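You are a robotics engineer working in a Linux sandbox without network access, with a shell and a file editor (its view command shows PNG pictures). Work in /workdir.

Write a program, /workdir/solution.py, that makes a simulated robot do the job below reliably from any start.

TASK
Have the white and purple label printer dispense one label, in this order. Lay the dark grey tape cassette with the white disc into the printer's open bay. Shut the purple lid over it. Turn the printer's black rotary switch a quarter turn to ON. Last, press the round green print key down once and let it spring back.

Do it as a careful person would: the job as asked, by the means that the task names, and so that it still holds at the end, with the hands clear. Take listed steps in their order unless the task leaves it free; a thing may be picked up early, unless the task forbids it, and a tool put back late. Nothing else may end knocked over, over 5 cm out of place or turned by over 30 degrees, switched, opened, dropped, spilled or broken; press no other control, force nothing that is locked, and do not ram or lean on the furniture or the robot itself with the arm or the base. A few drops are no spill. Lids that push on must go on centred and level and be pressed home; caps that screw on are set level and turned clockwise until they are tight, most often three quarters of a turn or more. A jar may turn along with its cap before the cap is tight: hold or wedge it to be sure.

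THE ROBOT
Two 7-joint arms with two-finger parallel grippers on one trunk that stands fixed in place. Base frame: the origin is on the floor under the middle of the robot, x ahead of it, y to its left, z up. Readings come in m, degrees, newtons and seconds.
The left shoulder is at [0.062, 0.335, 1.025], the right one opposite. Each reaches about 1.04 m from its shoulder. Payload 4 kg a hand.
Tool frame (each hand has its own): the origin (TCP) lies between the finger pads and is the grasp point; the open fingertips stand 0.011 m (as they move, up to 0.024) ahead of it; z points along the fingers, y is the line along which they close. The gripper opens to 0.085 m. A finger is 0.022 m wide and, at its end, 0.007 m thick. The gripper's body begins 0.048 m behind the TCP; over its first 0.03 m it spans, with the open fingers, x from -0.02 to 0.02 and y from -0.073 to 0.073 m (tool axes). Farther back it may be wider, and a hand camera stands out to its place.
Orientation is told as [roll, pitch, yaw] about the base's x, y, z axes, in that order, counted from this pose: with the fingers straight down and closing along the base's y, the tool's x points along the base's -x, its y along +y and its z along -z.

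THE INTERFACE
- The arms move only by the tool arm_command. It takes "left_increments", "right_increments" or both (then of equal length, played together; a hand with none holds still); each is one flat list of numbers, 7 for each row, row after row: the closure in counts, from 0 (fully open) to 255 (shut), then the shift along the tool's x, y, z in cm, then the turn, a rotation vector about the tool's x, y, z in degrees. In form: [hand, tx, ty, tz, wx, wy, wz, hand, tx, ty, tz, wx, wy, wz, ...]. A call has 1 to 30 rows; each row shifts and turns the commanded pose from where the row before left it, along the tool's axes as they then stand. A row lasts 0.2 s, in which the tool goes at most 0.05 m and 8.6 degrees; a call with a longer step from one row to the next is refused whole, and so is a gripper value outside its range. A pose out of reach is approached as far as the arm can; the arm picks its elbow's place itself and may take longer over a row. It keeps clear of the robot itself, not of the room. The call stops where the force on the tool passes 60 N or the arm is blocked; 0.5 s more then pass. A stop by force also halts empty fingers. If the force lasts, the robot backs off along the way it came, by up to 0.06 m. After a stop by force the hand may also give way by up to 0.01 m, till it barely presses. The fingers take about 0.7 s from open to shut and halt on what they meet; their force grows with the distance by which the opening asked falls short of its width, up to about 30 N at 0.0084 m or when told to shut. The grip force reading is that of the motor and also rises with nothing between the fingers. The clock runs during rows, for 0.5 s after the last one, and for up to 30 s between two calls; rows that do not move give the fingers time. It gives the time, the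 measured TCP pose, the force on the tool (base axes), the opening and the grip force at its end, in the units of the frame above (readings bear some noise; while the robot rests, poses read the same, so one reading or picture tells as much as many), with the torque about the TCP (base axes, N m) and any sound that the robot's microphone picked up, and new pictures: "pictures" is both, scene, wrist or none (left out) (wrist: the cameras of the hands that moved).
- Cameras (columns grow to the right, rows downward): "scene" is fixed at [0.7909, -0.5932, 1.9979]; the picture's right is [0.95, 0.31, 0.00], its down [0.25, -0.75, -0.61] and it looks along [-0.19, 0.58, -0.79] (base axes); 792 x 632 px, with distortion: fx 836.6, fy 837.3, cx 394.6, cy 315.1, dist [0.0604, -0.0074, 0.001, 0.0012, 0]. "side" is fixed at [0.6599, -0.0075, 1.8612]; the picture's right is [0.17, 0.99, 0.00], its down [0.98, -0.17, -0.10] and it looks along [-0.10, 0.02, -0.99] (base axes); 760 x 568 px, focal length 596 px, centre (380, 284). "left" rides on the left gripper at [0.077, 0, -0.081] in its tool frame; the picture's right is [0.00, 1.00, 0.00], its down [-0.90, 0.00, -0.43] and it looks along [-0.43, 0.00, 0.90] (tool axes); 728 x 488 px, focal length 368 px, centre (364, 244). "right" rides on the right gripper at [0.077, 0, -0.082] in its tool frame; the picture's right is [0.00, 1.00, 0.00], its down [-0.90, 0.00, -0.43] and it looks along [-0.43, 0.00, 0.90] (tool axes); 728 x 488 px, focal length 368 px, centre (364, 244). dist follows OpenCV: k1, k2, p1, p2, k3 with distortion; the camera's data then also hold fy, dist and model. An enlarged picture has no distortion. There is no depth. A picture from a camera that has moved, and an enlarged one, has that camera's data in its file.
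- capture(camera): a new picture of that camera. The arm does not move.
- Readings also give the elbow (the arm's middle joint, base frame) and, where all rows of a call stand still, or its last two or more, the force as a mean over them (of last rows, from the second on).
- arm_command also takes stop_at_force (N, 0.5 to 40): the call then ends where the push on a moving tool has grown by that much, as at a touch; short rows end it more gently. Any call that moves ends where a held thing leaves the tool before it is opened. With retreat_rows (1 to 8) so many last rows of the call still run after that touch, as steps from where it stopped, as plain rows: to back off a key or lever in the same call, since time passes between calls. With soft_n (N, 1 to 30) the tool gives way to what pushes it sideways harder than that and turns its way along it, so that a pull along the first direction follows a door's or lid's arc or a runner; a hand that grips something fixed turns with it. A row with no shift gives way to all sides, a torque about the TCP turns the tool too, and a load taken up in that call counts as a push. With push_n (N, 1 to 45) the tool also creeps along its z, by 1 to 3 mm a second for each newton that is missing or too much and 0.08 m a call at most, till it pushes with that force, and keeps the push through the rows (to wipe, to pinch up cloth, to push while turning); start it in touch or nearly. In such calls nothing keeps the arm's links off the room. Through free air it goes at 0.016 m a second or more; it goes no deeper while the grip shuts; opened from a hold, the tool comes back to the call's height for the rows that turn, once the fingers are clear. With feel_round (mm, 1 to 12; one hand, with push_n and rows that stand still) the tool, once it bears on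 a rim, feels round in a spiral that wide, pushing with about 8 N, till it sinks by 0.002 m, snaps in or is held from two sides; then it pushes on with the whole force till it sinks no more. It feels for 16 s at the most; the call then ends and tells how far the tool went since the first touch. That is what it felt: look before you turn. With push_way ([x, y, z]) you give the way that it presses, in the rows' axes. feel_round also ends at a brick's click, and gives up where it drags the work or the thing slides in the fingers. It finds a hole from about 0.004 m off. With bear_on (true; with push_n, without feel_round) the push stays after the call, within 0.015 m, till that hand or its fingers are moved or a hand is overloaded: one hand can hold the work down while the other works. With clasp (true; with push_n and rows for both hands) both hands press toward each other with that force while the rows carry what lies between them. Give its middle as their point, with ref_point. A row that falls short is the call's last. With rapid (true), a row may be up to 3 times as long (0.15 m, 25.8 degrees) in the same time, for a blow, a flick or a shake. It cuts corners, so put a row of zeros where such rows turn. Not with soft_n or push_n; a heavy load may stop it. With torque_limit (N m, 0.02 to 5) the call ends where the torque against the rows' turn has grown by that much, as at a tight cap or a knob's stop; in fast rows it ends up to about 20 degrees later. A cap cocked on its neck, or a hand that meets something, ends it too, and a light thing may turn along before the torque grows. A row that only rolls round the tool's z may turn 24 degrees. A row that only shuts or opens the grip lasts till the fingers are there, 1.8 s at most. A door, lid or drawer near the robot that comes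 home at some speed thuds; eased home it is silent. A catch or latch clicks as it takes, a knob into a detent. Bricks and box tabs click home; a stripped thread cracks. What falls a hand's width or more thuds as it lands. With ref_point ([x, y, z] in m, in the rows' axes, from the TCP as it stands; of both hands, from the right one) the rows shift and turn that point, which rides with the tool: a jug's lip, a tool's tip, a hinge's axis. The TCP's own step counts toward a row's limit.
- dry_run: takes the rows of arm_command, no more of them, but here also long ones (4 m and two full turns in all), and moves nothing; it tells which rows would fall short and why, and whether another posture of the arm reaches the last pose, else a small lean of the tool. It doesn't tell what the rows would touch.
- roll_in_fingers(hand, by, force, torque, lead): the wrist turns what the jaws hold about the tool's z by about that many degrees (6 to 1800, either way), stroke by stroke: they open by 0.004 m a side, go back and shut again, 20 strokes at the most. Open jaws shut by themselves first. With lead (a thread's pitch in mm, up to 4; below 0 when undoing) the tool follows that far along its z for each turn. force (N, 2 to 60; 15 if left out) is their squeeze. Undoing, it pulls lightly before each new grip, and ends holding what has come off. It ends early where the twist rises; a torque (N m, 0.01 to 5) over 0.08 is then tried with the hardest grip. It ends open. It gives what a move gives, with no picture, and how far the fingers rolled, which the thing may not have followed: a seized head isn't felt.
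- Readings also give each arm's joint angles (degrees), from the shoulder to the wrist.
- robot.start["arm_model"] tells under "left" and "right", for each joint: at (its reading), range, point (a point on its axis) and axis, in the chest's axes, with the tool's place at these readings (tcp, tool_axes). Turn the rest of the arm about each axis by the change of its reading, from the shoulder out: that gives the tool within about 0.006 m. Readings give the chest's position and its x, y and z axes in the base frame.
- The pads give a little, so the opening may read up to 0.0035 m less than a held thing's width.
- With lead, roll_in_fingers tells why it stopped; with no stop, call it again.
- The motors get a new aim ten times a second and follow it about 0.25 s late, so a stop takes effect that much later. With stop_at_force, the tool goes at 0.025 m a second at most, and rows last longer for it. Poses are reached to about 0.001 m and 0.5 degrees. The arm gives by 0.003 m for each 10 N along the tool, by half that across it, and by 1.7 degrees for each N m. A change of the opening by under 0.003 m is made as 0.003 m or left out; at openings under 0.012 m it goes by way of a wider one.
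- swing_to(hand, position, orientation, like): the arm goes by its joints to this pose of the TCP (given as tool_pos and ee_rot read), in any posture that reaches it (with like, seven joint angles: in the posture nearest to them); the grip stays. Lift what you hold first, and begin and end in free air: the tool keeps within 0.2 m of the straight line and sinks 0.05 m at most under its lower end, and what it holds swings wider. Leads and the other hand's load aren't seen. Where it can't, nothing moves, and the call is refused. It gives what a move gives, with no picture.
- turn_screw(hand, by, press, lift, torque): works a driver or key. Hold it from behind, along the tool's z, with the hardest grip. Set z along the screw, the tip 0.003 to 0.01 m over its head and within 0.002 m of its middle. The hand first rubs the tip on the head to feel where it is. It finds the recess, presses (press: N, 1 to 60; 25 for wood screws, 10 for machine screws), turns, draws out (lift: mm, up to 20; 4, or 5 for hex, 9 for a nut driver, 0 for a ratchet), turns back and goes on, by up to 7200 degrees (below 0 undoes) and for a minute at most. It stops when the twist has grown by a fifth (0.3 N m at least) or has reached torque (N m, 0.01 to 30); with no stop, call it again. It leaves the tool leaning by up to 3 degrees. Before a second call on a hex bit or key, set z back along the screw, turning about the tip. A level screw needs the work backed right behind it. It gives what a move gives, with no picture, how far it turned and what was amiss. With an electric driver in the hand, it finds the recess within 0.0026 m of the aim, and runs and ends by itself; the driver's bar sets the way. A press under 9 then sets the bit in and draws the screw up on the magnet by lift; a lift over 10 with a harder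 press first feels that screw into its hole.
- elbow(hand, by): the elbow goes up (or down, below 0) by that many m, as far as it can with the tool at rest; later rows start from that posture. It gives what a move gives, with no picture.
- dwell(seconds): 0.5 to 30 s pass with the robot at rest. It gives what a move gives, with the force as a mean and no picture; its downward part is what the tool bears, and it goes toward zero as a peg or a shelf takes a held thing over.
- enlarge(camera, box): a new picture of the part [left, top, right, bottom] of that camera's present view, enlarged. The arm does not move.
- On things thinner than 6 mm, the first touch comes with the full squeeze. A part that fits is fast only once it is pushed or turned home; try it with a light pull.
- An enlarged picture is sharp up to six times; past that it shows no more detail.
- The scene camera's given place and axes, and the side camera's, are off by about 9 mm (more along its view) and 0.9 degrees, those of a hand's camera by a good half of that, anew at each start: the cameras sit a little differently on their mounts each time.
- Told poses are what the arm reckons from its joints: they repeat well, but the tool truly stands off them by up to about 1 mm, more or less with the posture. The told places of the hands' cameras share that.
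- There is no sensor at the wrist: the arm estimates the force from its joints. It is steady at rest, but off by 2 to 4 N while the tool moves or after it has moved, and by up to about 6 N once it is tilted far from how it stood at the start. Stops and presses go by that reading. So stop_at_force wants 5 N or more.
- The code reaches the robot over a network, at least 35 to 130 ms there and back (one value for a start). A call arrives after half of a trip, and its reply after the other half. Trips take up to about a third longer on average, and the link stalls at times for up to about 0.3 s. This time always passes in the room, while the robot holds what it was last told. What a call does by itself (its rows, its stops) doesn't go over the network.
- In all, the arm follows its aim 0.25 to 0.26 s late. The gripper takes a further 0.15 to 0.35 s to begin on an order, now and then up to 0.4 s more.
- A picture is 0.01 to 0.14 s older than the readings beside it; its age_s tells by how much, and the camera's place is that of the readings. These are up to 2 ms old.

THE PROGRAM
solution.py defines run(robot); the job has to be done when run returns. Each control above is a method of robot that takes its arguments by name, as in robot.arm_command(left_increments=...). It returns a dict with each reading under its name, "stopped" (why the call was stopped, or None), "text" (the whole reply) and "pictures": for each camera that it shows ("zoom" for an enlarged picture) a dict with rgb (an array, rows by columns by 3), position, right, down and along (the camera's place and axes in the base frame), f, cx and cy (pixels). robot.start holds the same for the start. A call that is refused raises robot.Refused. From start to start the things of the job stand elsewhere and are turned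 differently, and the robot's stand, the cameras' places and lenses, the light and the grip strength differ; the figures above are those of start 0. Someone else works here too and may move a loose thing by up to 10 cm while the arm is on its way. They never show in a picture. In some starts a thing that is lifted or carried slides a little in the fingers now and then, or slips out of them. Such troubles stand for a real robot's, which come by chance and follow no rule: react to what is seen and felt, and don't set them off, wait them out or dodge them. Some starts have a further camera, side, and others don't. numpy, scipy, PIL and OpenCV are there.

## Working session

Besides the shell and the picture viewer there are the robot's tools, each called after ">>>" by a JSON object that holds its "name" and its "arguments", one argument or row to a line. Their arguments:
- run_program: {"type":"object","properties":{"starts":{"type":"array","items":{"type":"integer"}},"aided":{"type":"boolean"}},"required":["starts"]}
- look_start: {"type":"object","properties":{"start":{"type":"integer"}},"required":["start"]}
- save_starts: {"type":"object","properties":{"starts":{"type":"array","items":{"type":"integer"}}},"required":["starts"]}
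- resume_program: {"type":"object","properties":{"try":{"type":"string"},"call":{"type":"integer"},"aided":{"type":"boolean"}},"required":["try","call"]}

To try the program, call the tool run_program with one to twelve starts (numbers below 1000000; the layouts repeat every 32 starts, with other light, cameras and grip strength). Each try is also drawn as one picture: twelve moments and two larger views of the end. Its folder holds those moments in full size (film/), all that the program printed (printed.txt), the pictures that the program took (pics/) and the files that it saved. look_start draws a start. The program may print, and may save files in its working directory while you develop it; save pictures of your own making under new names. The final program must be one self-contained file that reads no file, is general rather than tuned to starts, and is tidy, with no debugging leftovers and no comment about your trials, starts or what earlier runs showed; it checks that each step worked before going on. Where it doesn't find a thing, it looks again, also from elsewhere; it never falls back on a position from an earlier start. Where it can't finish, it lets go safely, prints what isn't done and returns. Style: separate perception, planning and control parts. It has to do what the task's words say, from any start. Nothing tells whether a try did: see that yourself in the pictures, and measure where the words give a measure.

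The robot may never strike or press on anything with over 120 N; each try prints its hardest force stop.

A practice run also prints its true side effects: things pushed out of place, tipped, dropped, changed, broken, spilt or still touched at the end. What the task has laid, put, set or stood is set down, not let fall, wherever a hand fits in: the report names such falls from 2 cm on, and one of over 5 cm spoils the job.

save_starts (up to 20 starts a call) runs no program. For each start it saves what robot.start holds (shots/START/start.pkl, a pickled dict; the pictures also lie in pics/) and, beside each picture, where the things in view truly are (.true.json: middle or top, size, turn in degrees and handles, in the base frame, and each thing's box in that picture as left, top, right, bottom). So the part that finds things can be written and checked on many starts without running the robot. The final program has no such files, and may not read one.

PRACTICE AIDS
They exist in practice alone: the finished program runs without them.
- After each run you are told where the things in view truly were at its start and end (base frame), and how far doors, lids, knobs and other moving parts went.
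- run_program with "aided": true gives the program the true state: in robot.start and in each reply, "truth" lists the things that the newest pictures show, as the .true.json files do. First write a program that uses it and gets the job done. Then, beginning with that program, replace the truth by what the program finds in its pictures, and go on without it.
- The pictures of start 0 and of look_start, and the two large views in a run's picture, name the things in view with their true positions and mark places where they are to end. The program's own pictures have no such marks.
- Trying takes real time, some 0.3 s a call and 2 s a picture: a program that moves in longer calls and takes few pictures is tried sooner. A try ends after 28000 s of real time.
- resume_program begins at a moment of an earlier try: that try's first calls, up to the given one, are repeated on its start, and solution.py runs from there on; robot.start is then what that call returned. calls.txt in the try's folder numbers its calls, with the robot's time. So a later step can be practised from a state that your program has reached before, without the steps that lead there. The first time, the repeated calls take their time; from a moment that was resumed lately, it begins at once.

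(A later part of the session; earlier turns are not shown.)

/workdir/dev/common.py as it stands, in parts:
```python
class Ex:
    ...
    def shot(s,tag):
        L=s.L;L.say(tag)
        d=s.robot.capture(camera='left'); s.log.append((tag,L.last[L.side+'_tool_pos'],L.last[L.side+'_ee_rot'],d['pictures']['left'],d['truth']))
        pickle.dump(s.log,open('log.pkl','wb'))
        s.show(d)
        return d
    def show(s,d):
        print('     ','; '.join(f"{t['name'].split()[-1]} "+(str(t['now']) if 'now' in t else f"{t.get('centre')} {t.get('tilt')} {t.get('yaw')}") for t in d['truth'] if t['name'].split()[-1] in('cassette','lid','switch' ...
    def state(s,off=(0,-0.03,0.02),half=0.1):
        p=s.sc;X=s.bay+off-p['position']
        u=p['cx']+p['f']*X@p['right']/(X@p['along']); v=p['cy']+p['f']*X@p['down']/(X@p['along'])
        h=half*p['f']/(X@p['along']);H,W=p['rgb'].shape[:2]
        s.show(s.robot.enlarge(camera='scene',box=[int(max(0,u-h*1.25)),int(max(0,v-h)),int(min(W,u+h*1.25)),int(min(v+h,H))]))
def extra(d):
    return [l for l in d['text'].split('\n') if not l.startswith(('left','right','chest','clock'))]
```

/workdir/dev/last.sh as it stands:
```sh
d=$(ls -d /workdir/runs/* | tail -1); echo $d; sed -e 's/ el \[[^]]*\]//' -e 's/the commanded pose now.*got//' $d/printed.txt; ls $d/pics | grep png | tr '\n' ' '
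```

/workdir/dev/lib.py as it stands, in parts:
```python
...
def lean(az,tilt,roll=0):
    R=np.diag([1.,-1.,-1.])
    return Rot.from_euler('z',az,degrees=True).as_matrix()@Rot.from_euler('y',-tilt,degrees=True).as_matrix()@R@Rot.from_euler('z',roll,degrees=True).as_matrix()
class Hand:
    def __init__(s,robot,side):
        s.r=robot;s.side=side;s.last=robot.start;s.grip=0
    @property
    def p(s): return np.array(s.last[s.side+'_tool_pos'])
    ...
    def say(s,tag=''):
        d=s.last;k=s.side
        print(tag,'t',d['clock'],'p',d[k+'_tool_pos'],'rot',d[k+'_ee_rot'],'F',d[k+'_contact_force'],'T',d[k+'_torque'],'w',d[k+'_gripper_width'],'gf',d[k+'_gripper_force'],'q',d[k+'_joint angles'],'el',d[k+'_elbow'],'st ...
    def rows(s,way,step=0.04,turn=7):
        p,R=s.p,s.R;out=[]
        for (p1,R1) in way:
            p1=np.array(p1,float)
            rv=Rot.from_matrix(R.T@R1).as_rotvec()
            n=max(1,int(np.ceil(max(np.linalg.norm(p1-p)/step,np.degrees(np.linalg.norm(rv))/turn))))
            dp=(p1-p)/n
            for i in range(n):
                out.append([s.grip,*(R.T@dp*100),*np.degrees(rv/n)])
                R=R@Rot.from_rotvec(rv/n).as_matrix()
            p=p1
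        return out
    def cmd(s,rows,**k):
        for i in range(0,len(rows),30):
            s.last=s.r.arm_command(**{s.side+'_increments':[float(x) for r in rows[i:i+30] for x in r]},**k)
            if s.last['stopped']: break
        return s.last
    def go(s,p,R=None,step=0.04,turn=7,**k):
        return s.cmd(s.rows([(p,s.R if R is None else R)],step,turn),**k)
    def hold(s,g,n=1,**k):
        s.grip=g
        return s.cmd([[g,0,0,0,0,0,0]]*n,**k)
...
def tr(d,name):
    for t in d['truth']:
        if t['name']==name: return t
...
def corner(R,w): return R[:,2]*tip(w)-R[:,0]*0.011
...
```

>>> {"name": "resume_program", "arguments": {
  "try": "runs/004_start1",
  "call": 24,
  "aided": true
}}

```text
start 1: the program ran to its end; ended at 46 s after 24 calls; force stops 0; side effects: none; picture: runs/005_start1/film.png
truly, at the start (base frame, m): tape cassette middle [0.565, -0.046, 0.888], turned -120.0 degrees; label printer cassette bay top [0.83, 0.06, 0.92], turned -90.0 degrees; label printer lid middle [0.887, 0.06, 0.984], turned to 110.0 degrees (shut 0.0, open 110.0); label printer switch middle [0.83, -0.025, 0.953], turned to 0.0 degrees (shut 0.0, open 90.0); label printer print key middle [0.755, -0.03, 0.921], slid to -0.0 (shut 0.0, open 0.005); ceiling light switch middle [0.48, 0.467, 1.2], turned to 7.0 degrees (shut -7.0, open 7.0); painted finger plate middle [0.57, -0.12, 0.884], turned 0.0 degrees; spliced lead middle [0.57, -0.2, 0.885], turned 5.0 degrees; hot-air stand nozzle middle [0.702, -0.38, 1.153], slid to 0.0 (shut 0.0, open 0.1)
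truly, at the end (base frame, m): tape cassette middle [0.827, 0.06, 0.928], turned -90.0 degrees; label printer cassette bay top [0.83, 0.06, 0.92], turned -90.0 degrees; label printer lid middle [0.887, 0.06, 0.984], turned to 110.0 degrees (shut 0.0, open 110.0); label printer switch middle [0.83, -0.025, 0.953], turned to 0.0 degrees (shut 0.0, open 90.0); label printer print key middle [0.755, -0.03, 0.921], slid to -0.0 (shut 0.0, open 0.005); label printer middle [0.8, 0.042, 0.91], turned -90.0 degrees; label printer cord middle [1.018, -0.051, 0.907]; electric bench wire drawer middle [0.688, -0.04, 0.738], slid to 0.0 (shut 0.0, open 0.351); painted finger plate middle [0.57, -0.12, 0.884], turned 0.0 degrees; crimps drawer middle [1.026, 0.068, 1.257], slid to 0.0 (shut 0.0, open 0.1); sleeves drawer middle [1.026, 0.164, 1.257], slid to -0.0 (shut 0.0, open 0.1); spliced lead middle [0.57, -0.2, 0.885], turned 5.0 degrees; hot-air stand nozzle middle [0.702, -0.38, 1.153], slid to 0.0 (shut 0.0, open 0.1); electric bench tape drawer middle [0.688, -0.04, 0.58], slid to 0.0 (shut 0.0, open 0.351); hot-air stand middle [0.783, -0.38, 1.045], turned -90.0 degrees
truly, parts that move: label printer lid turns from 0 (shut) to 110 (open) degrees: 110 at the start, 110 to 110 on the way, 110 at the end; label printer switch turns from 0 (shut) to 90 (open) degrees: 0 at the start, 0 to 0 on the way, 0 at the end; label printer print key slides from 0 (shut) to 5 (open) mm: -0 at the start, -0 to -0 on the way, -0 at the end; ceiling light switch turns from -7 (shut) to 7 (open) degrees: 7 at the start, 7 to 7 on the way, 7 at the end; hot-air stand nozzle slides from 0 (shut) to 100 (open) mm: 0 at the start, 0 to 0 on the way, 0 at the end; electric bench wire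 drawer slides from 0 (shut) to 351 (open) mm: 0 at the start, 0 to 0 on the way, 0 at the end; hot-air stand dial turns from 0 (shut) to 120 (open) degrees: 0 at the start, 0 to 0 on the way, 0 at the end; electric bench tape drawer slides from 0 (shut) to 351 (open) mm: 0 at the start, 0 to 0 on the way, 0 at the end
] stop None []
[]
      cassette [0.831, 0.06, 0.928] 0 -90.0; lid 110.0; switch 0.0; key -0.0; printer [0.8, 0.042, 0.91] 0 -90.0
deeper -0.0041 t 35.8 p [0.827, 0.0606, 0.9622] rot [0.1, 32.6, -179.8] F [-3.2, 1.8, 10.0] T [0.13, 0.01, 0.13] w 0.0 gf 25.7 q [26.8, 55.4, 8.7, 42.1, 6.7, 52.9, -26.5] el [0.3719, 0.178, 1.2629] stop None []
[]
deeper -0.0041 t 37.0 p [0.8269, 0.0606, 0.9622] rot [0.2, 32.7, -179.8] F [-4.0, 2.0, 11.7] T [0.14, 0.05, 0.15] w 0.0 gf 25.7 q [26.8, 55.4, 8.7, 42.3, 6.7, 52.7, -26.6] el [0.3719, 0.178, 1.2629] stop None []
[]
deeper -0.0042 t 38.2 p [0.8269, 0.0606, 0.9621] rot [0.2, 32.8, -179.8] F [-5.2, 2.5, 14.3] T [0.15, 0.08, 0.14] w 0.0 gf 26.0 q [26.9, 55.2, 8.8, 42.6, 6.8, 52.3, -26.7] el [0.3708, 0.1778, 1.264] stop None []
[]
deeper -0.0042 t 39.4 p [0.8272, 0.0604, 0.9621] rot [0.3, 33.0, -179.8] F [-4.9, 2.1, 15.7] T [0.09, 0.16, 0.21] w 0.0 gf 26.2 q [26.9, 55.2, 8.8, 42.9, 6.8, 52.0, -26.7] el [0.3708, 0.1778, 1.264] stop None []
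[]
      cassette [0.831, 0.06, 0.928] 0 -90.0; lid 110.0; switch 0.0; key -0.0; printer [0.8, 0.042, 0.91] 0 -90.0
deeper -0.0042 t 40.7 p [0.8271, 0.0604, 0.9621] rot [0.3, 33.2, -179.7] F [-4.7, 2.2, 17.8] T [0.1, 0.15, 0.19] w 0.0 gf 26.1 q [27.0, 55.0, 8.8, 43.4, 6.9, 51.4, -26.9] el [0.3699, 0.1779, 1.2651] stop None []
[]
deeper -0.0042 t 41.9 p [0.8271, 0.0604, 0.9621] rot [0.4, 33.3, -179.7] F [-5.5, 2.6, 19.5] T [0.1, 0.17, 0.17] w 0.0 gf 25.7 q [27.0, 54.9, 8.9, 43.6, 6.9, 51.2, -26.9] el [0.37, 0.1779, 1.2661] stop None []
[]
deeper -0.0043 t 43.1 p [0.827, 0.0605, 0.962] rot [0.4, 33.4, -179.7] F [-6.8, 3.1, 22.3] T [0.13, 0.18, 0.17] w 0.0 gf 25.8 q [27.0, 54.8, 8.9, 43.9, 6.9, 50.8, -27.0] el [0.369, 0.178, 1.266] stop None []
[]
deeper -0.0043 t 44.3 p [0.827, 0.0605, 0.962] rot [0.5, 33.5, -179.7] F [-7.7, 3.4, 24.1] T [0.14, 0.18, 0.19] w 0.0 gf 26.1 q [27.1, 54.8, 8.9, 44.1, 7.0, 50.6, -27.0] el [0.3689, 0.1779, 1.2669] stop None []
[]
      cassette [0.831, 0.06, 0.928] 0 -90.0; lid 110.0; switch 0.0; key -0.0; printer [0.8, 0.042, 0.91] 0 -90.0
pressed t 45.4 p [0.8072, 0.0588, 0.9948] rot [-0.6, 30.4, 179.7] F [1.1, 0.0, -3.5] T [0.13, -0.04, 0.14] w 0.0 gf 29.0 q [27.3, 53.0, 8.3, 39.9, 6.5, 59.6, -25.7] el [0.362, 0.1801, 1.2769] stop None []
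      cassette [0.827, 0.06, 0.928] 0 -90.0; lid 110.0; switch 0.0; key -0.0; printer [0.8, 0.042, 0.91] 0 -90.0
      cassette [0.827, 0.06, 0.928] 0 -90.0; lid 110.0; switch 0.0; key -0.0; printer [0.8, 0.042, 0.91] 0 -90.0
```

```bash
cd /workdir; sh dev/last.sh | sed -e 's/ q \[[^]]*\]//' | cut -c1-260
```

```text
/workdir/runs/005_start1
touch t 29.7 p [0.8267, 0.0604, 0.9663] rot [0.0, 32.2, -179.9] F [1.5, 0.1, 3.4] T [-0.06, 0.18, 0.22] w 0.0 gf 26.0 stop None []
[]
      cassette [0.831, 0.06, 0.932] 8 -90.0; lid 110.0; switch 0.0; key -0.0; printer [0.8, 0.042, 0.91] 0 -90.0
deeper -0.0016 t 31.0 p [0.827, 0.0604, 0.9647] rot [0.0, 32.3, -179.9] F [0.9, -0.3, 3.2] T [0.23, 0.0, 0.2] w 0.0 gf 26.2 stop None []
[]
deeper -0.0041 t 32.1 p [0.8271, 0.0606, 0.9622] rot [0.0, 32.3, -179.9] F [-0.1, 0.7, 3.7] T [0.1, -0.02, 0.13] w 0.0 gf 25.5 stop None []
[]
deeper -0.0041 t 33.4 p [0.8271, 0.0606, 0.9622] rot [0.0, 32.3, -179.9] F [-1.6, 1.2, 5.9] T [0.08, 0.01, 0.11] w 0.0 gf 25.9 stop None []
[]
deeper -0.0041 t 34.5 p [0.827, 0.0606, 0.9622] rot [0.1, 32.4, -179.9] F [-2.2, 1.4, 7.5] T [0.11, 0.02, 0.11] w 0.0 gf 26.2 stop None []
[]
      cassette [0.831, 0.06, 0.928] 0 -90.0; lid 110.0; switch 0.0; key -0.0; printer [0.8, 0.042, 0.91] 0 -90.0
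deeper -0.0041 t 35.8 p [0.827, 0.0606, 0.9622] rot [0.1, 32.6, -179.8] F [-3.2, 1.8, 10.0] T [0.13, 0.01, 0.13] w 0.0 gf 25.7 stop None []
[]
deeper -0.0041 t 37.0 p [0.8269, 0.0606, 0.9622] rot [0.2, 32.7, -179.8] F [-4.0, 2.0, 11.7] T [0.14, 0.05, 0.15] w 0.0 gf 25.7 stop None []
[]
deeper -0.0042 t 38.2 p [0.8269, 0.0606, 0.9621] rot [0.2, 32.8, -179.8] F [-5.2, 2.5, 14.3] T [0.15, 0.08, 0.14] w 0.0 gf 26.0 stop None []
[]
deeper -0.0042 t 39.4 p [0.8272, 0.0604, 0.9621] rot [0.3, 33.0, -179.8] F [-4.9, 2.1, 15.7] T [0.09, 0.16, 0.21] w 0.0 gf 26.2 stop None []
[]
      cassette [0.831, 0.06, 0.928] 0 -90.0; lid 110.0; switch 0.0; key -0.0; printer [0.8, 0.042, 0.91] 0 -90.0
deeper -0.0042 t 40.7 p [0.8271, 0.0604, 0.9621] rot [0.3, 33.2, -179.7] F [-4.7, 2.2, 17.8] T [0.1, 0.15, 0.19] w 0.0 gf 26.1 stop None []
[]
deeper -0.0042 t 41.9 p [0.8271, 0.0604, 0.9621] rot [0.4, 33.3, -179.7] F [-5.5, 2.6, 19.5] T [0.1, 0.17, 0.17] w 0.0 gf 25.7 stop None []
[]
deeper -0.0043 t 43.1 p [0.827, 0.0605, 0.962] rot [0.4, 33.4, -179.7] F [-6.8, 3.1, 22.3] T [0.13, 0.18, 0.17] w 0.0 gf 25.8 stop None []
[]
deeper -0.0043 t 44.3 p [0.827, 0.0605, 0.962] rot [0.5, 33.5, -179.7] F [-7.7, 3.4, 24.1] T [0.14, 0.18, 0.19] w 0.0 gf 26.1 stop None []
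[]
      cassette [0.831, 0.06, 0.928] 0 -90.0; lid 110.0; switch 0.0; key -0.0; printer [0.8, 0.042, 0.91] 0 -90.0
pressed t 45.4 p [0.8072, 0.0588, 0.9948] rot [-0.6, 30.4, 179.7] F [1.1, 0.0, -3.5] T [0.13, -0.04, 0.14] w 0.0 gf 29.0 stop None []
      cassette [0.827, 0.06, 0.928] 0 -90.0; lid 110.0; switch 0.0; key -0.0; printer [0.8, 0.042, 0.91] 0 -90.0
      cassette [0.827, 0.06, 0.928] 0 -90.0; lid 110.0; switch 0.0; key -0.0; printer [0.8, 0.042, 0.91] 0 -90.0
030_scene.png 035_zoom.png 041_zoom.png 047_zoom.png 053_zoom.png 055_left.png 056_zoom.png 
```

```bash
cd /workdir; tail -3 runs/005_start1/calls.txt; cat > dev/ov.py <<'E'
import pickle,numpy as np,cv2,sys
from scipy.spatial.transform import Rotation as Rot
P={t[0]:t[3] for t in pickle.load(open('runs/002_start1/log.pkl','rb'))+pickle.load(open('runs/004_start1/log.pkl','rb'))}
m=np.load('dev/m1.npy');O=np.array([0.83,0.06,0.94])
def proj(p,X):
    R=np.stack([p['right'],p['down'],p['along']],1)
    c,R=p['position']+R@m[:3], R@Rot.from_rotvec(m[3:]).as_matrix()
    Y=(np.atleast_2d(X)+O-c)@R
    return Y[:,:2]/Y[:,2:]*p['f']+[p['cx'],p['cy']]
K=np.array([0,-0.085,0]);b=np.array([1,1,0])/2**.5;n=np.array([-1,1,0])/2**.5
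def circ(c,r): 
    a=np.linspace(0,6.2832,40);return c+r*np.stack([np.cos(a),np.sin(a),0*a],1)
def rect(c,u,v): return np.array([c+u+v,c+u-v,c-u-v,c-u+v,c+u+v])
Z=np.array([0,0,1.]);X=np.eye(3)[0];Y=np.eye(3)[1]
lines=[circ(K+0.001*Z,0.013),circ(K+0.005*Z,0.013),rect(K+0.005*Z,0.014*b,0.005*n),rect(K+0.028*Z,0.014*b,0.005*n),rect(K+0.001*Z,0.027*X,0.028*Y),rect(0*Z,.034*X,.034*Y),rect(0*Z,.04*X,.04*Y)]
W=[]
for t in ('c','d','e','fz','over','placed'):
    p=P[t];c=proj(p,K+0.012*Z)[0];h=0.045*p['f']/np.linalg.norm(K+O-p['position']);s=250/h
    M=np.array([[s,0,250-s*(c[0]-.5)],[0,s,250-s*(c[1]-.5)]])
    im=cv2.warpAffine(p['rgb'],M,(500,500),flags=cv2.INTER_CUBIC)
    im=(255*(im/255.)**0.55).astype(np.uint8)
    for l in lines: cv2.polylines(im,[(((proj(p,l)-c)*s+250)*16).astype(np.int32)],False,(0,255,0),1,cv2.LINE_AA,4)
    W.append(im)
cv2.imwrite('v/a.png',np.vstack([np.hstack(W[:3]),np.hstack(W[3:])])[:,:,::-1])
E
python3 dev/ov.py
```

```text
46 45.4 s arm_command
47 45.5 s capture
48 45.6 s enlarge
```

View /workdir/v/a.png

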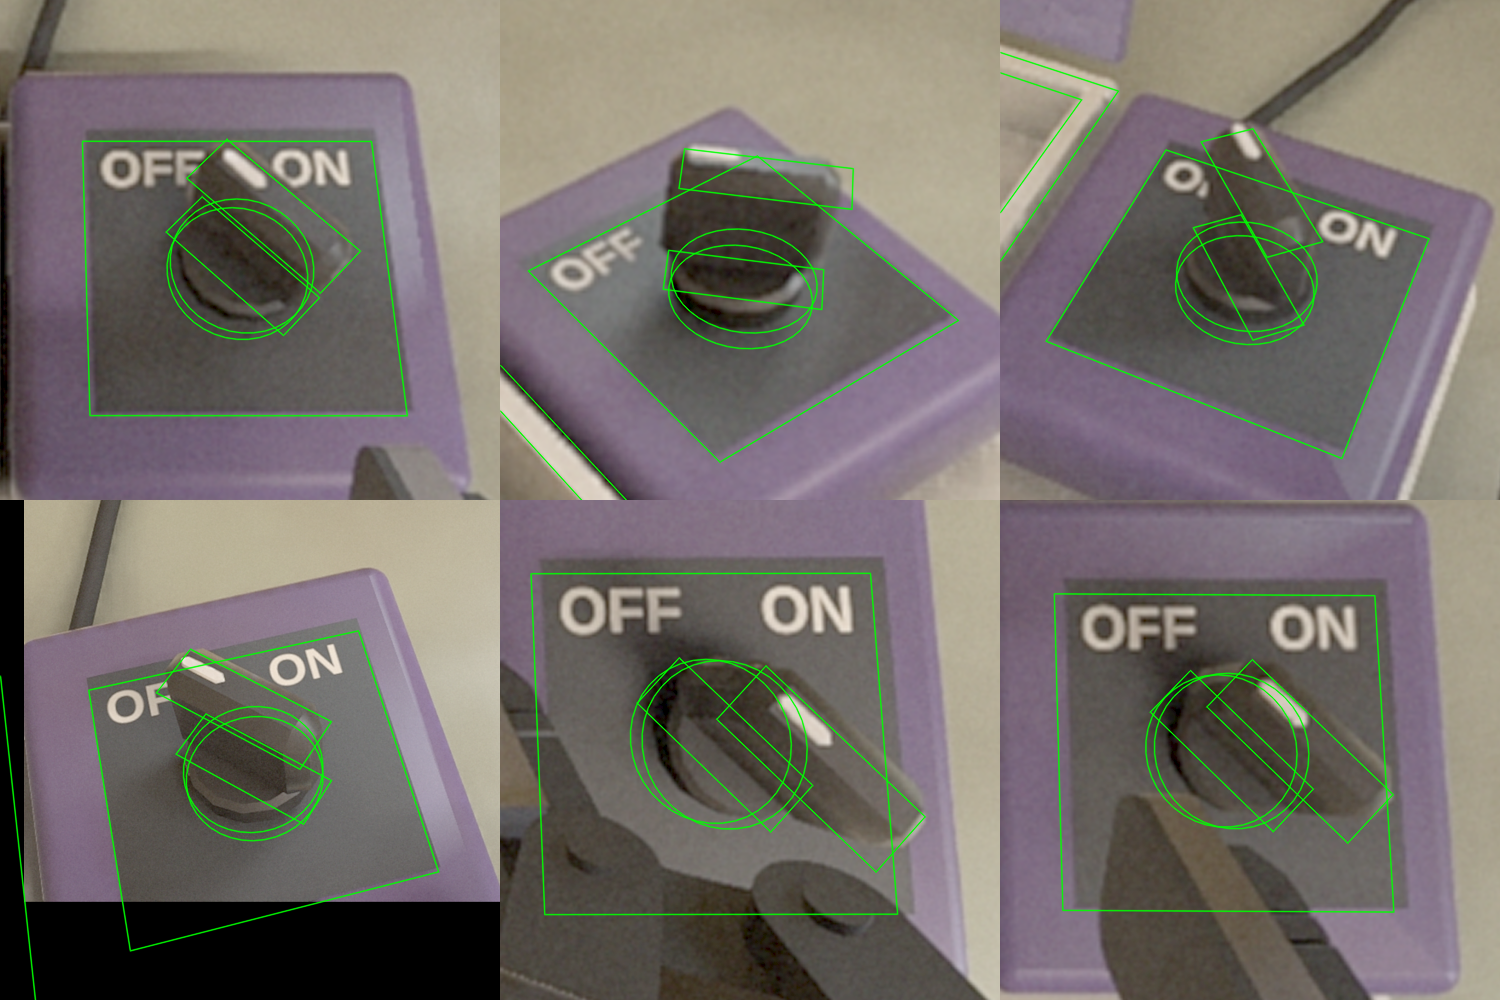

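```bash
cd /workdir; python3 - <<'E'
s=open('dev/lib.py').read()
s=s.replace("""        s.r=robot;s.side=side;s.last=robot.start;s.grip=0
""","""        s.r=robot;s.side=side;s.last=robot.start;s.grip=0;s.cp=s.p;s.cR=s.R
""")
s=s.replace("""        p,R=s.p,s.R;out=[]""","""        p,R=s.cp,s.cR;out=[]""")
s=s.replace("""            if s.last['stopped']: break
""","""            if s.last['stopped']:
                s.cp=s.p;s.cR=s.R
                break
            for r in rows[i:i+30]:
                s.cp=s.cp+s.cR@np.array(r[1:4])/100; s.cR=s.cR@Rot.from_rotvec(r[4:],degrees=True).as_matrix()
""")
s=s.replace("""    def hold(""","""    def sync(s): s.cp=s.p;s.cR=s.R
    def hold(""")
s=s.replace("s.R if R is None","s.cR if R is None")
open('dev/lib.py','w').write(s)
E
cat > dev/e5.py <<'E'
def run(robot):
    E=Ex(robot,[0.83,0.06,0.94]);L=E.L;bay=E.bay;L.grip=255
    H=bay+[0.041,0,0.002]
    def arc(a,r): return H+r*np.array([-np.cos(np.radians(a)),0,np.sin(np.radians(a))])
    t=49;R=lean(0,t)
    def lidpose(a,r,R):
        if a>90-t: return arc(a,r)-R[:,2]*(0.024-0.012)+R[:,0]*0.011
        return arc(a,r-0.012)+0.002*np.array([np.sin(np.radians(a)),0,np.cos(np.radians(a))])-corner(R,0)
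    L.go(lidpose(80,0.125,R),R); L.sync(); L.go(lidpose(110,0.105,R),R); L.sync()
    L.go(lidpose(112,0.091,R),R,step=0.005)
    L.cmd(L.rows([(lidpose(a,0.088,R),R) for a in range(105,29,-5)]));L.say('30');E.state()
    L.cmd(L.rows([(lidpose(a,0.088,R),R) for a in range(28,7,-2)]));L.say('8');print(extra(L.last));E.state()
    for a in (6,4,2,0,-2,-4,-8,-12,-16):
        L.go(lidpose(a,0.088,R) if a>0 else lidpose(0,0.088,R)+[0,0,a*0.0013],R);L.say(f'{a} corner {L.p+corner(L.R,0)-bay}');print(extra(L.last))
        if a in(4,0,-4,-16):E.state()
    L.go(lidpose(0,0.088,R)+[0,0,0.05],R);L.hold(0,1);E.shot('shut');E.state()
    L.sync();L.hold(255,1)
    K=bay+[0,-0.085,0]
    R=lean(-25,48)
    for name,off in (('top',[0,0,0]),('block',[-0.032,0,0]),('plate',[-0.02,0,0]),('skirt',np.array([-1,1,0])*0.0065),('base',[-0.075,0.1,0])):
        if name=='skirt':continue
        q=K+off-corner(R,0)
        L.go(q+[0,0,0.045],R);L.sync();L.go(q+[0,0,0.04],R);L.sync()
        L.go(q+[0,0,-0.03],R,step=0.004,stop_at_force=5);print(name,(L.p+corner(L.R,0)-K).round(4),L.last['stopped'])
        L.go(q+[0,0,0.045],R)
    L.hold(0,1);E.state()
E
cat dev/lib.py dev/common.py dev/e5.py > solution.py
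```

```text
(no output)
```

>>> {"name": "resume_program", "arguments": {
  "try": "runs/005_start1",
  "call": 46,
  "aided": true
}}

```text
start 1: the program ran to its end; ended at 96 s after 44 calls; force stops 0; side effects: none; picture: runs/006_start1/film.png
truly, at the start (base frame, m): tape cassette middle [0.565, -0.046, 0.888], turned -120.0 degrees; label printer cassette bay top [0.83, 0.06, 0.92], turned -90.0 degrees; label printer lid middle [0.887, 0.06, 0.984], turned to 110.0 degrees (shut 0.0, open 110.0); label printer switch middle [0.83, -0.025, 0.953], turned to 0.0 degrees (shut 0.0, open 90.0); label printer print key middle [0.755, -0.03, 0.921], slid to -0.0 (shut 0.0, open 0.005); ceiling light switch middle [0.48, 0.467, 1.2], turned to 7.0 degrees (shut -7.0, open 7.0); painted finger plate middle [0.57, -0.12, 0.884], turned 0.0 degrees; spliced lead middle [0.57, -0.2, 0.885], turned 5.0 degrees; hot-air stand nozzle middle [0.702, -0.38, 1.153], slid to 0.0 (shut 0.0, open 0.1)
truly, at the end (base frame, m): tape cassette middle [0.828, 0.059, 0.928], turned -90.0 degrees; label printer cassette bay top [0.831, 0.059, 0.92], turned -90.0 degrees; label printer lid middle [0.827, 0.059, 0.943], turned to -0.0 degrees (shut 0.0, open 110.0); label printer switch middle [0.831, -0.026, 0.953], turned to 0.0 degrees (shut 0.0, open 90.0); label printer print key middle [0.756, -0.031, 0.921], slid to -0.0 (shut 0.0, open 0.005); label printer middle [0.801, 0.042, 0.91], turned -90.0 degrees; painted finger plate middle [0.57, -0.12, 0.884], turned 0.0 degrees; electric bench wire drawer middle [0.688, -0.04, 0.738], slid to 0.0 (shut 0.0, open 0.351); label printer cord middle [1.018, -0.052, 0.907]; spliced lead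 middle [0.57, -0.2, 0.885], turned 5.0 degrees; crimps drawer middle [1.026, 0.068, 1.257], slid to 0.0 (shut 0.0, open 0.1); sleeves drawer middle [1.026, 0.164, 1.257], slid to -0.0 (shut 0.0, open 0.1); hot-air stand nozzle middle [0.702, -0.38, 1.153], slid to 0.0 (shut 0.0, open 0.1); electric bench tape drawer middle [0.688, -0.04, 0.58], slid to 0.0 (shut 0.0, open 0.351)
truly, parts that move: label printer lid turns from 0 (shut) to 110 (open) degrees: 110 at the start, -0 to 110 on the way, -0 at the end; label printer switch turns from 0 (shut) to 90 (open) degrees: 0 at the start, 0 to 0 on the way, 0 at the end; label printer print key slides from 0 (shut) to 5 (open) mm: -0 at the start, -0 to -0 on the way, -0 at the end; ceiling light switch turns from -7 (shut) to 7 (open) degrees: 7 at the start, 7 to 7 on the way, 7 at the end; hot-air stand nozzle slides from 0 (shut) to 100 (open) mm: 0 at the start, 0 to 0 on the way, 0 at the end; electric bench wire drawer slides from 0 (shut) to 351 (open) mm: 0 at the start, 0 to 0 on the way, 0 at the end; crimps drawer slides from 0 (shut) to 100 (open) mm: 0 at the start, 0 to 0 on the way, 0 at the end; sleeves drawer slides from 0 (shut) to 100 (open) mm: -0 at the start, -0 to -0 on the way, -0 at the end
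 [43.1, 44.7, 26.4, 77.9, 16.7, 16.7, -45.5] el [0.2819, 0.1311, 1.3221] stop None []
[]
-4 corner [-0.03457575 -0.00173195  0.00710398] t 61.4 p [0.7842, 0.0584, 0.9711] rot [0.5, 49.6, -179.6] F [-2.9, -0.2, 7.7] T [0.31, -0.11, 0.43] w 0.0 gf 26.3 q [43.2, 44.8, 26.7, 78.1, 16.7, 16.4, -45.6] el [0.2819, 0.1301, 1.3211] stop None []
[]
      cassette [0.827, 0.06, 0.928] 0 -90.0; lid 1.6; switch 0.0; key -0.0; printer [0.8, 0.042, 0.91] 0 -90.0
-8 corner [-0.03449179 -0.00179576  0.00474387] t 62.3 p [0.7842, 0.0584, 0.9687] rot [0.7, 49.8, -179.5] F [-3.4, -0.8, 10.9] T [0.39, -0.08, 0.58] w 0.0 gf 26.3 q [43.4, 45.0, 27.0, 78.4, 16.7, 15.8, -45.9] el [0.282, 0.128, 1.3199] stop None []
['heard: click']
-12 corner [-0.03446617 -0.00171677  0.00470375] t 63.1 p [0.7841, 0.0585, 0.9686] rot [0.8, 50.1, -179.4] F [-5.5, 0.3, 16.4] T [0.41, -0.07, 0.56] w 0.0 gf 25.9 q [43.8, 45.1, 27.5, 78.8, 16.7, 15.1, -46.2] el [0.281, 0.127, 1.3198] stop None []
[]
-16 corner [-0.03379935 -0.00212096  0.00458547] t 63.9 p [0.7846, 0.0582, 0.9684] rot [1.1, 50.5, -179.3] F [-6.8, 0.6, 20.6] T [0.33, -0.3, 0.66] w 0.0 gf 25.5 q [44.1, 45.2, 28.0, 79.1, 16.7, 14.4, -46.5] el [0.2799, 0.1251, 1.3191] stop None []
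[]
      cassette [0.828, 0.059, 0.928] 0 -90.0; lid -0.0; switch 0.0; key -0.0; printer [0.801, 0.042, 0.91] 0 -90.0
shut t 66.9 p [0.7838, 0.0585, 1.018] rot [0.3, 49.1, -179.8] F [0.6, -0.9, -2.9] T [0.26, -0.08, 0.4] w 0.0853 gf 0.0 q [41.4, 41.2, 23.6, 74.0, 16.2, 23.7, -41.8] el [0.2731, 0.1501, 1.3399] stop None []
      cassette [0.828, 0.059, 0.928] 0 -90.0; lid -0.0; switch 0.0; key -0.0; printer [0.801, 0.042, 0.91] 0 -90.0
      cassette [0.828, 0.059, 0.928] 0 -90.0; lid -0.0; switch 0.0; key -0.0; printer [0.801, 0.042, 0.91] 0 -90.0
top [-0.0005 -0.0006  0.029 ] stopped in row 6 (left hand): the force on the tool changed by as much as was asked; the commanded pose now lies on the row's line, as far along as the tool got
block [-0.0312  0.0004  0.    ] stopped in row 14 (left hand): the force on the tool changed by as much as was asked; the commanded pose now lies on the row's line, as far along as the tool got
plate [-0.0204 -0.0001  0.0174] stopped in row 9 (left hand): the force on the tool changed by as much as was asked; the commanded pose now lies on the row's line, as far along as the tool got
base [-0.0746  0.1008 -0.0249] None
      cassette [0.828, 0.059, 0.928] 0 -90.0; lid -0.0; switch 0.0; key -0.0; printer [0.801, 0.042, 0.91] 0 -90.0
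```

```bash
cd /workdir; sh dev/last.sh | sed -e 's/ q \[[^]]*\]//' | cut -c1-260; tail -3 $(ls -d runs/* | tail -1)/calls.txt
```

```text
/workdir/runs/006_start1
30 t 52.7 p [0.7953, 0.0582, 1.0069] rot [0.3, 49.1, -179.8] F [0.4, -0.7, -2.5] T [0.14, -0.15, 0.26] w 0.0 gf 28.6 stop None []
      cassette [0.827, 0.06, 0.928] 0 -90.0; lid 29.5; switch 0.0; key -0.0; printer [0.8, 0.042, 0.91] 0 -90.0
8 t 55.6 p [0.7854, 0.0583, 0.9787] rot [0.2, 49.0, -179.9] F [1.8, -1.7, -1.6] T [0.26, 0.09, 0.35] w 0.0 gf 29.1 stop None []
[]
      cassette [0.827, 0.06, 0.928] 0 -90.0; lid 7.0; switch 0.0; key -0.0; printer [0.8, 0.042, 0.91] 0 -90.0
6 corner [-0.03368596 -0.00184568  0.01260645] t 56.5 p [0.7853, 0.0582, 0.9767] rot [0.2, 49.1, -179.8] F [1.2, -1.4, -1.9] T [0.32, -0.05, 0.48] w 0.0 gf 28.4 stop None []
[]
4 corner [-0.03458596 -0.00198774  0.00950657] t 57.3 p [0.7844, 0.0581, 0.9736] rot [0.3, 49.1, -179.8] F [0.8, -1.1, -1.5] T [0.2, 0.11, 0.42] w 0.0 gf 28.9 stop None []
[]
      cassette [0.827, 0.06, 0.928] 0 -90.0; lid 2.8; switch 0.0; key -0.0; printer [0.8, 0.042, 0.91] 0 -90.0
2 corner [-0.03434392 -0.00168759  0.00792583] t 58.9 p [0.7846, 0.0584, 0.972] rot [0.3, 49.2, -179.8] F [0.0, -1.4, 1.1] T [0.29, -0.12, 0.41] w 0.0 gf 26.2 stop None []
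[]
0 corner [-0.03440176 -0.00171014  0.00764533] t 59.7 p [0.7845, 0.0584, 0.9717] rot [0.4, 49.3, -179.7] F [-0.8, -1.1, 3.0] T [0.32, -0.12, 0.41] w 0.0 gf 25.9 stop None []
[]
      cassette [0.827, 0.06, 0.928] 0 -90.0; lid 2.1; switch 0.0; key -0.0; printer [0.8, 0.042, 0.91] 0 -90.0
-2 corner [-0.03461765 -0.00173225  0.00738443] t 60.6 p [0.7842, 0.0584, 0.9714] rot [0.5, 49.5, -179.6] F [-2.0, -0.6, 5.7] T [0.31, -0.1, 0.43] w 0.0 gf 25.6 stop None []
[]
-4 corner [-0.03457575 -0.00173195  0.00710398] t 61.4 p [0.7842, 0.0584, 0.9711] rot [0.5, 49.6, -179.6] F [-2.9, -0.2, 7.7] T [0.31, -0.11, 0.43] w 0.0 gf 26.3 stop None []
[]
      cassette [0.827, 0.06, 0.928] 0 -90.0; lid 1.6; switch 0.0; key -0.0; printer [0.8, 0.042, 0.91] 0 -90.0
-8 corner [-0.03449179 -0.00179576  0.00474387] t 62.3 p [0.7842, 0.0584, 0.9687] rot [0.7, 49.8, -179.5] F [-3.4, -0.8, 10.9] T [0.39, -0.08, 0.58] w 0.0 gf 26.3 stop None []
['heard: click']
-12 corner [-0.03446617 -0.00171677  0.00470375] t 63.1 p [0.7841, 0.0585, 0.9686] rot [0.8, 50.1, -179.4] F [-5.5, 0.3, 16.4] T [0.41, -0.07, 0.56] w 0.0 gf 25.9 stop None []
[]
-16 corner [-0.03379935 -0.00212096  0.00458547] t 63.9 p [0.7846, 0.0582, 0.9684] rot [1.1, 50.5, -179.3] F [-6.8, 0.6, 20.6] T [0.33, -0.3, 0.66] w 0.0 gf 25.5 stop None []
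[]
      cassette [0.828, 0.059, 0.928] 0 -90.0; lid -0.0; switch 0.0; key -0.0; printer [0.801, 0.042, 0.91] 0 -90.0
shut t 66.9 p [0.7838, 0.0585, 1.018] rot [0.3, 49.1, -179.8] F [0.6, -0.9, -2.9] T [0.26, -0.08, 0.4] w 0.0853 gf 0.0 stop None []
      cassette [0.828, 0.059, 0.928] 0 -90.0; lid -0.0; switch 0.0; key -0.0; printer [0.801, 0.042, 0.91] 0 -90.0
      cassette [0.828, 0.059, 0.928] 0 -90.0; lid -0.0; switch 0.0; key -0.0; printer [0.801, 0.042, 0.91] 0 -90.0
top [-0.0005 -0.0006  0.029 ] stopped in row 6 (left hand): the force on the tool changed by as much as was asked; 
block [-0.0312  0.0004  0.    ] stopped in row 14 (left hand): the force on the tool changed by as much as was asked; 
plate [-0.0204 -0.0001  0.0174] stopped in row 9 (left hand): the force on the tool changed by as much as was asked; 
base [-0.0746  0.1008 -0.0249] None
      cassette [0.828, 0.059, 0.928] 0 -90.0; lid -0.0; switch 0.0; key -0.0; printer [0.801, 0.042, 0.91] 0 -90.0
057_scene.png 063_zoom.png 065_zoom.png 068_zoom.png 072_zoom.png 075_zoom.png 079_zoom.png 083_left.png 084_zoom.png 108_zoom.png 
88 94.2 s arm_command
89 96.0 s arm_command
90 96.0 s enlarge
```

```bash
cd /workdir; cat > dev/e6.py <<'E'
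def run(robot):
    E=Ex(robot,[0.831,0.059,0.94]);L=E.L;bay=E.bay;L.grip=120
    K=bay+[0,-0.085,0];t=55
    def kp(az,h=0.011):
        R=lean(az,t);f=np.array([np.cos(np.radians(az)),np.sin(np.radians(az)),0])
        return K+0.005*f+[0,0,h]-corner(R,0.012),R
    L.go(*kp(-10,0.06));L.go(*kp(15,0.06));L.sync();L.go(*kp(15,0.045));L.sync();E.shot('above')
    L.go(*kp(15),step=0.01,stop_at_force=8);L.sync();L.go(*kp(15));E.shot('at')
    L.hold(255,1);E.shot('gripped');print(extra(L.last));E.state((0,-0.085,0.02),0.06)
    for az in range(10,-51,-5):
        L.go(*kp(az));L.say(f'az {az}');E.show(L.last);print(extra(L.last))
        if az in(-10,-30,-45):E.shot('');E.state((0,-0.085,0.02),0.06)
        if tr(L.last,'label printer switch')['now']>89:break
    L.hold(120,1);L.say('open');L.go(*kp(az,0.06));E.shot('end');E.state()
E
cat dev/lib.py dev/common.py dev/e6.py > solution.py
```

```text
(no output)
```

>>> {"name": "resume_program", "arguments": {
  "try": "runs/006_start1",
  "call": 89,
  "aided": true
}}

```text
start 1: the program ran to its end; ended at 118 s after 33 calls; force stops 0; side effects: none; picture: runs/007_start1/film.png
truly, at the start (base frame, m): tape cassette middle [0.565, -0.046, 0.888], turned -120.0 degrees; label printer cassette bay top [0.83, 0.06, 0.92], turned -90.0 degrees; label printer lid middle [0.887, 0.06, 0.984], turned to 110.0 degrees (shut 0.0, open 110.0); label printer switch middle [0.83, -0.025, 0.953], turned to 0.0 degrees (shut 0.0, open 90.0); label printer print key middle [0.755, -0.03, 0.921], slid to -0.0 (shut 0.0, open 0.005); ceiling light switch middle [0.48, 0.467, 1.2], turned to 7.0 degrees (shut -7.0, open 7.0); painted finger plate middle [0.57, -0.12, 0.884], turned 0.0 degrees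; spliced lead middle [0.57, -0.2, 0.885], turned 5.0 degrees; hot-air stand nozzle middle [0.702, -0.38, 1.153], slid to 0.0 (shut 0.0, open 0.1)
truly, at the end (base frame, m): tape cassette middle [0.829, 0.059, 0.928], turned -91.0 degrees; label printer cassette bay top [0.832, 0.059, 0.92], turned -91.0 degrees; label printer lid middle [0.828, 0.059, 0.943], turned to -0.0 degrees (shut 0.0, open 110.0); label printer switch middle [0.831, -0.026, 0.953], turned to 89.3 degrees (shut 0.0, open 90.0); label printer print key middle [0.756, -0.03, 0.921], slid to -0.0 (shut 0.0, open 0.005); label printer middle [0.802, 0.041, 0.91], turned -91.0 degrees; label printer cord middle [1.019, -0.052, 0.907]; painted finger plate middle [0.57, -0.12, 0.884], turned 0.0 degrees; electric bench wire drawer middle [0.688, -0.04, 0.738], slid to 0.0 (shut 0.0, open 0.351); crimps drawer middle [1.026, 0.068, 1.257], slid to 0.0 (shut 0.0, open 0.1); spliced lead middle [0.57, -0.2, 0.885], turned 5.0 degrees; sleeves drawer middle [1.026, 0.164, 1.257], slid to -0.0 (shut 0.0, open 0.1); hot-air stand middle [0.783, -0.38, 1.045], turned -90.0 degrees; hot-air stand nozzle middle [0.702, -0.38, 1.153], slid to 0.0 (shut 0.0, open 0.1); hot-air stand dial middle [0.777, -0.416, 0.928], turned to 0.0 degrees (shut 0.0, open 120.0)
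truly, parts that move: label printer lid turns from 0 (shut) to 110 (open) degrees: 110 at the start, -0 to 110 on the way, -0 at the end; label printer switch turns from 0 (shut) to 90 (open) degrees: 0 at the start, 0 to 89.3 on the way, 89.3 at the end; label printer print key slides from 0 (shut) to 5 (open) mm: -0 at the start, -0 to -0 on the way, -0 at the end; ceiling light switch turns from -7 (shut) to 7 (open) degrees: 7 at the start, 7 to 7 on the way, 7 at the end; hot-air stand nozzle slides from 0 (shut) to 100 (open) mm: 0 at the start, 0 to 0 on the way, 0 at the end; electric bench wire drawer slides from 0 (shut) to 351 (open) mm: 0 at the start, 0 to 0 on the way, 0 at the end; crimps drawer slides from 0 (shut) to 100 (open) mm: 0 at the start, 0 to 0 on the way, 0 at the end; sleeves drawer slides from 0 (shut) to 100 (open) mm: -0 at the start, -0 to -0 on the way, -0 at the end
1.0
[]
 t 113.0 p [0.8231, -0.0213, 0.9754] rot [0.2, 54.9, 149.8] F [1.9, -4.8, 0.2] T [0.45, -0.21, 0.64] w 0.01 gf 36.2 q [12.2, 50.2, -20.3, 70.1, 36.1, 8.3, -20.5] el [0.3759, 0.2679, 1.296] stop None []
      cassette [0.829, 0.059, 0.928] 0 -91.0; lid -0.0; switch 74.6; key -0.0; printer [0.802, 0.042, 0.91] 0 -91.0
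      cassette [0.829, 0.059, 0.928] 0 -91.0; lid -0.0; switch 74.6; key -0.0; printer [0.802, 0.042, 0.91] 0 -91.0
az -35 t 114.0 p [0.8233, -0.0208, 0.9755] rot [0.2, 54.8, 144.9] F [2.2, -4.8, 1.0] T [0.51, 0.08, 0.34] w 0.01 gf 36.2 q [5.1, 53.0, -31.9, 68.6, 38.1, 11.0, -11.9] el [0.393, 0.3061, 1.281] stop None []
      cassette [0.829, 0.059, 0.928] 0 -91.0; lid -0.0; switch 79.4; key -0.0; printer [0.802, 0.042, 0.91] 0 -91.0
[]
az -40 t 114.8 p [0.8238, -0.0201, 0.9756] rot [0.2, 54.8, 139.9] F [2.4, -5.1, 2.0] T [0.58, 0.1, 0.42] w 0.01 gf 35.9 q [-0.8, 57.0, -43.1, 66.3, 39.4, 15.2, -2.2] el [0.41, 0.3421, 1.2579] stop None []
      cassette [0.829, 0.059, 0.928] 0 -91.0; lid -0.0; switch 84.5; key -0.0; printer [0.802, 0.041, 0.91] 0 -91.0
[]
az -45 t 115.5 p [0.8241, -0.0198, 0.9755] rot [0.3, 54.8, 135.0] F [1.5, -4.2, 2.5] T [0.54, 0.05, 0.4] w 0.01 gf 35.9 q [-5.0, 61.4, -52.9, 63.3, 39.6, 20.5, 7.8] el [0.4251, 0.37, 1.2308] stop None []
      cassette [0.829, 0.059, 0.928] 0 -91.0; lid -0.0; switch 89.3; key -0.0; printer [0.802, 0.041, 0.91] 0 -91.0
['heard: click']
 t 115.5 p [0.8241, -0.0198, 0.9755] rot [0.3, 54.8, 135.0] F [1.5, -4.2, 2.5] T [0.54, 0.05, 0.4] w 0.01 gf 35.9 q [-5.0, 61.4, -52.9, 63.3, 39.6, 20.5, 7.8] el [0.4251, 0.37, 1.2308] stop None []
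      cassette [0.829, 0.059, 0.928] 0 -91.0; lid -0.0; switch 89.3; key -0.0; printer [0.802, 0.041, 0.91] 0 -91.0
      cassette [0.829, 0.059, 0.928] 0 -91.0; lid -0.0; switch 89.3; key -0.0; printer [0.802, 0.041, 0.91] 0 -91.0
open t 117.1 p [0.8245, -0.0185, 0.9746] rot [0.4, 54.8, 135.1] F [2.6, -4.3, -1.1] T [0.41, 0.1, 0.43] w 0.0455 gf 0.1 q [-5.1, 61.5, -52.9, 63.3, 39.6, 20.3, 7.9] el [0.425, 0.3709, 1.2299] stop None []
end t 118.1 p [0.8239, -0.0193, 1.0243] rot [0.3, 54.8, 135.0] F [2.3, -4.2, -0.1] T [0.35, 0.11, 0.31] w 0.0455 gf 0.1 q [-5.0, 58.7, -55.5, 59.7, 37.6, 26.5, 9.3] el [0.4152, 0.3691, 1.2479] stop None []
      cassette [0.829, 0.059, 0.928] 0 -91.0; lid -0.0; switch 89.3; key -0.0; printer [0.802, 0.041, 0.91] 0 -91.0
      cassette [0.829, 0.059, 0.928] 0 -91.0; lid -0.0; switch 89.3; key -0.0; printer [0.802, 0.041, 0.91] 0 -91.0
```

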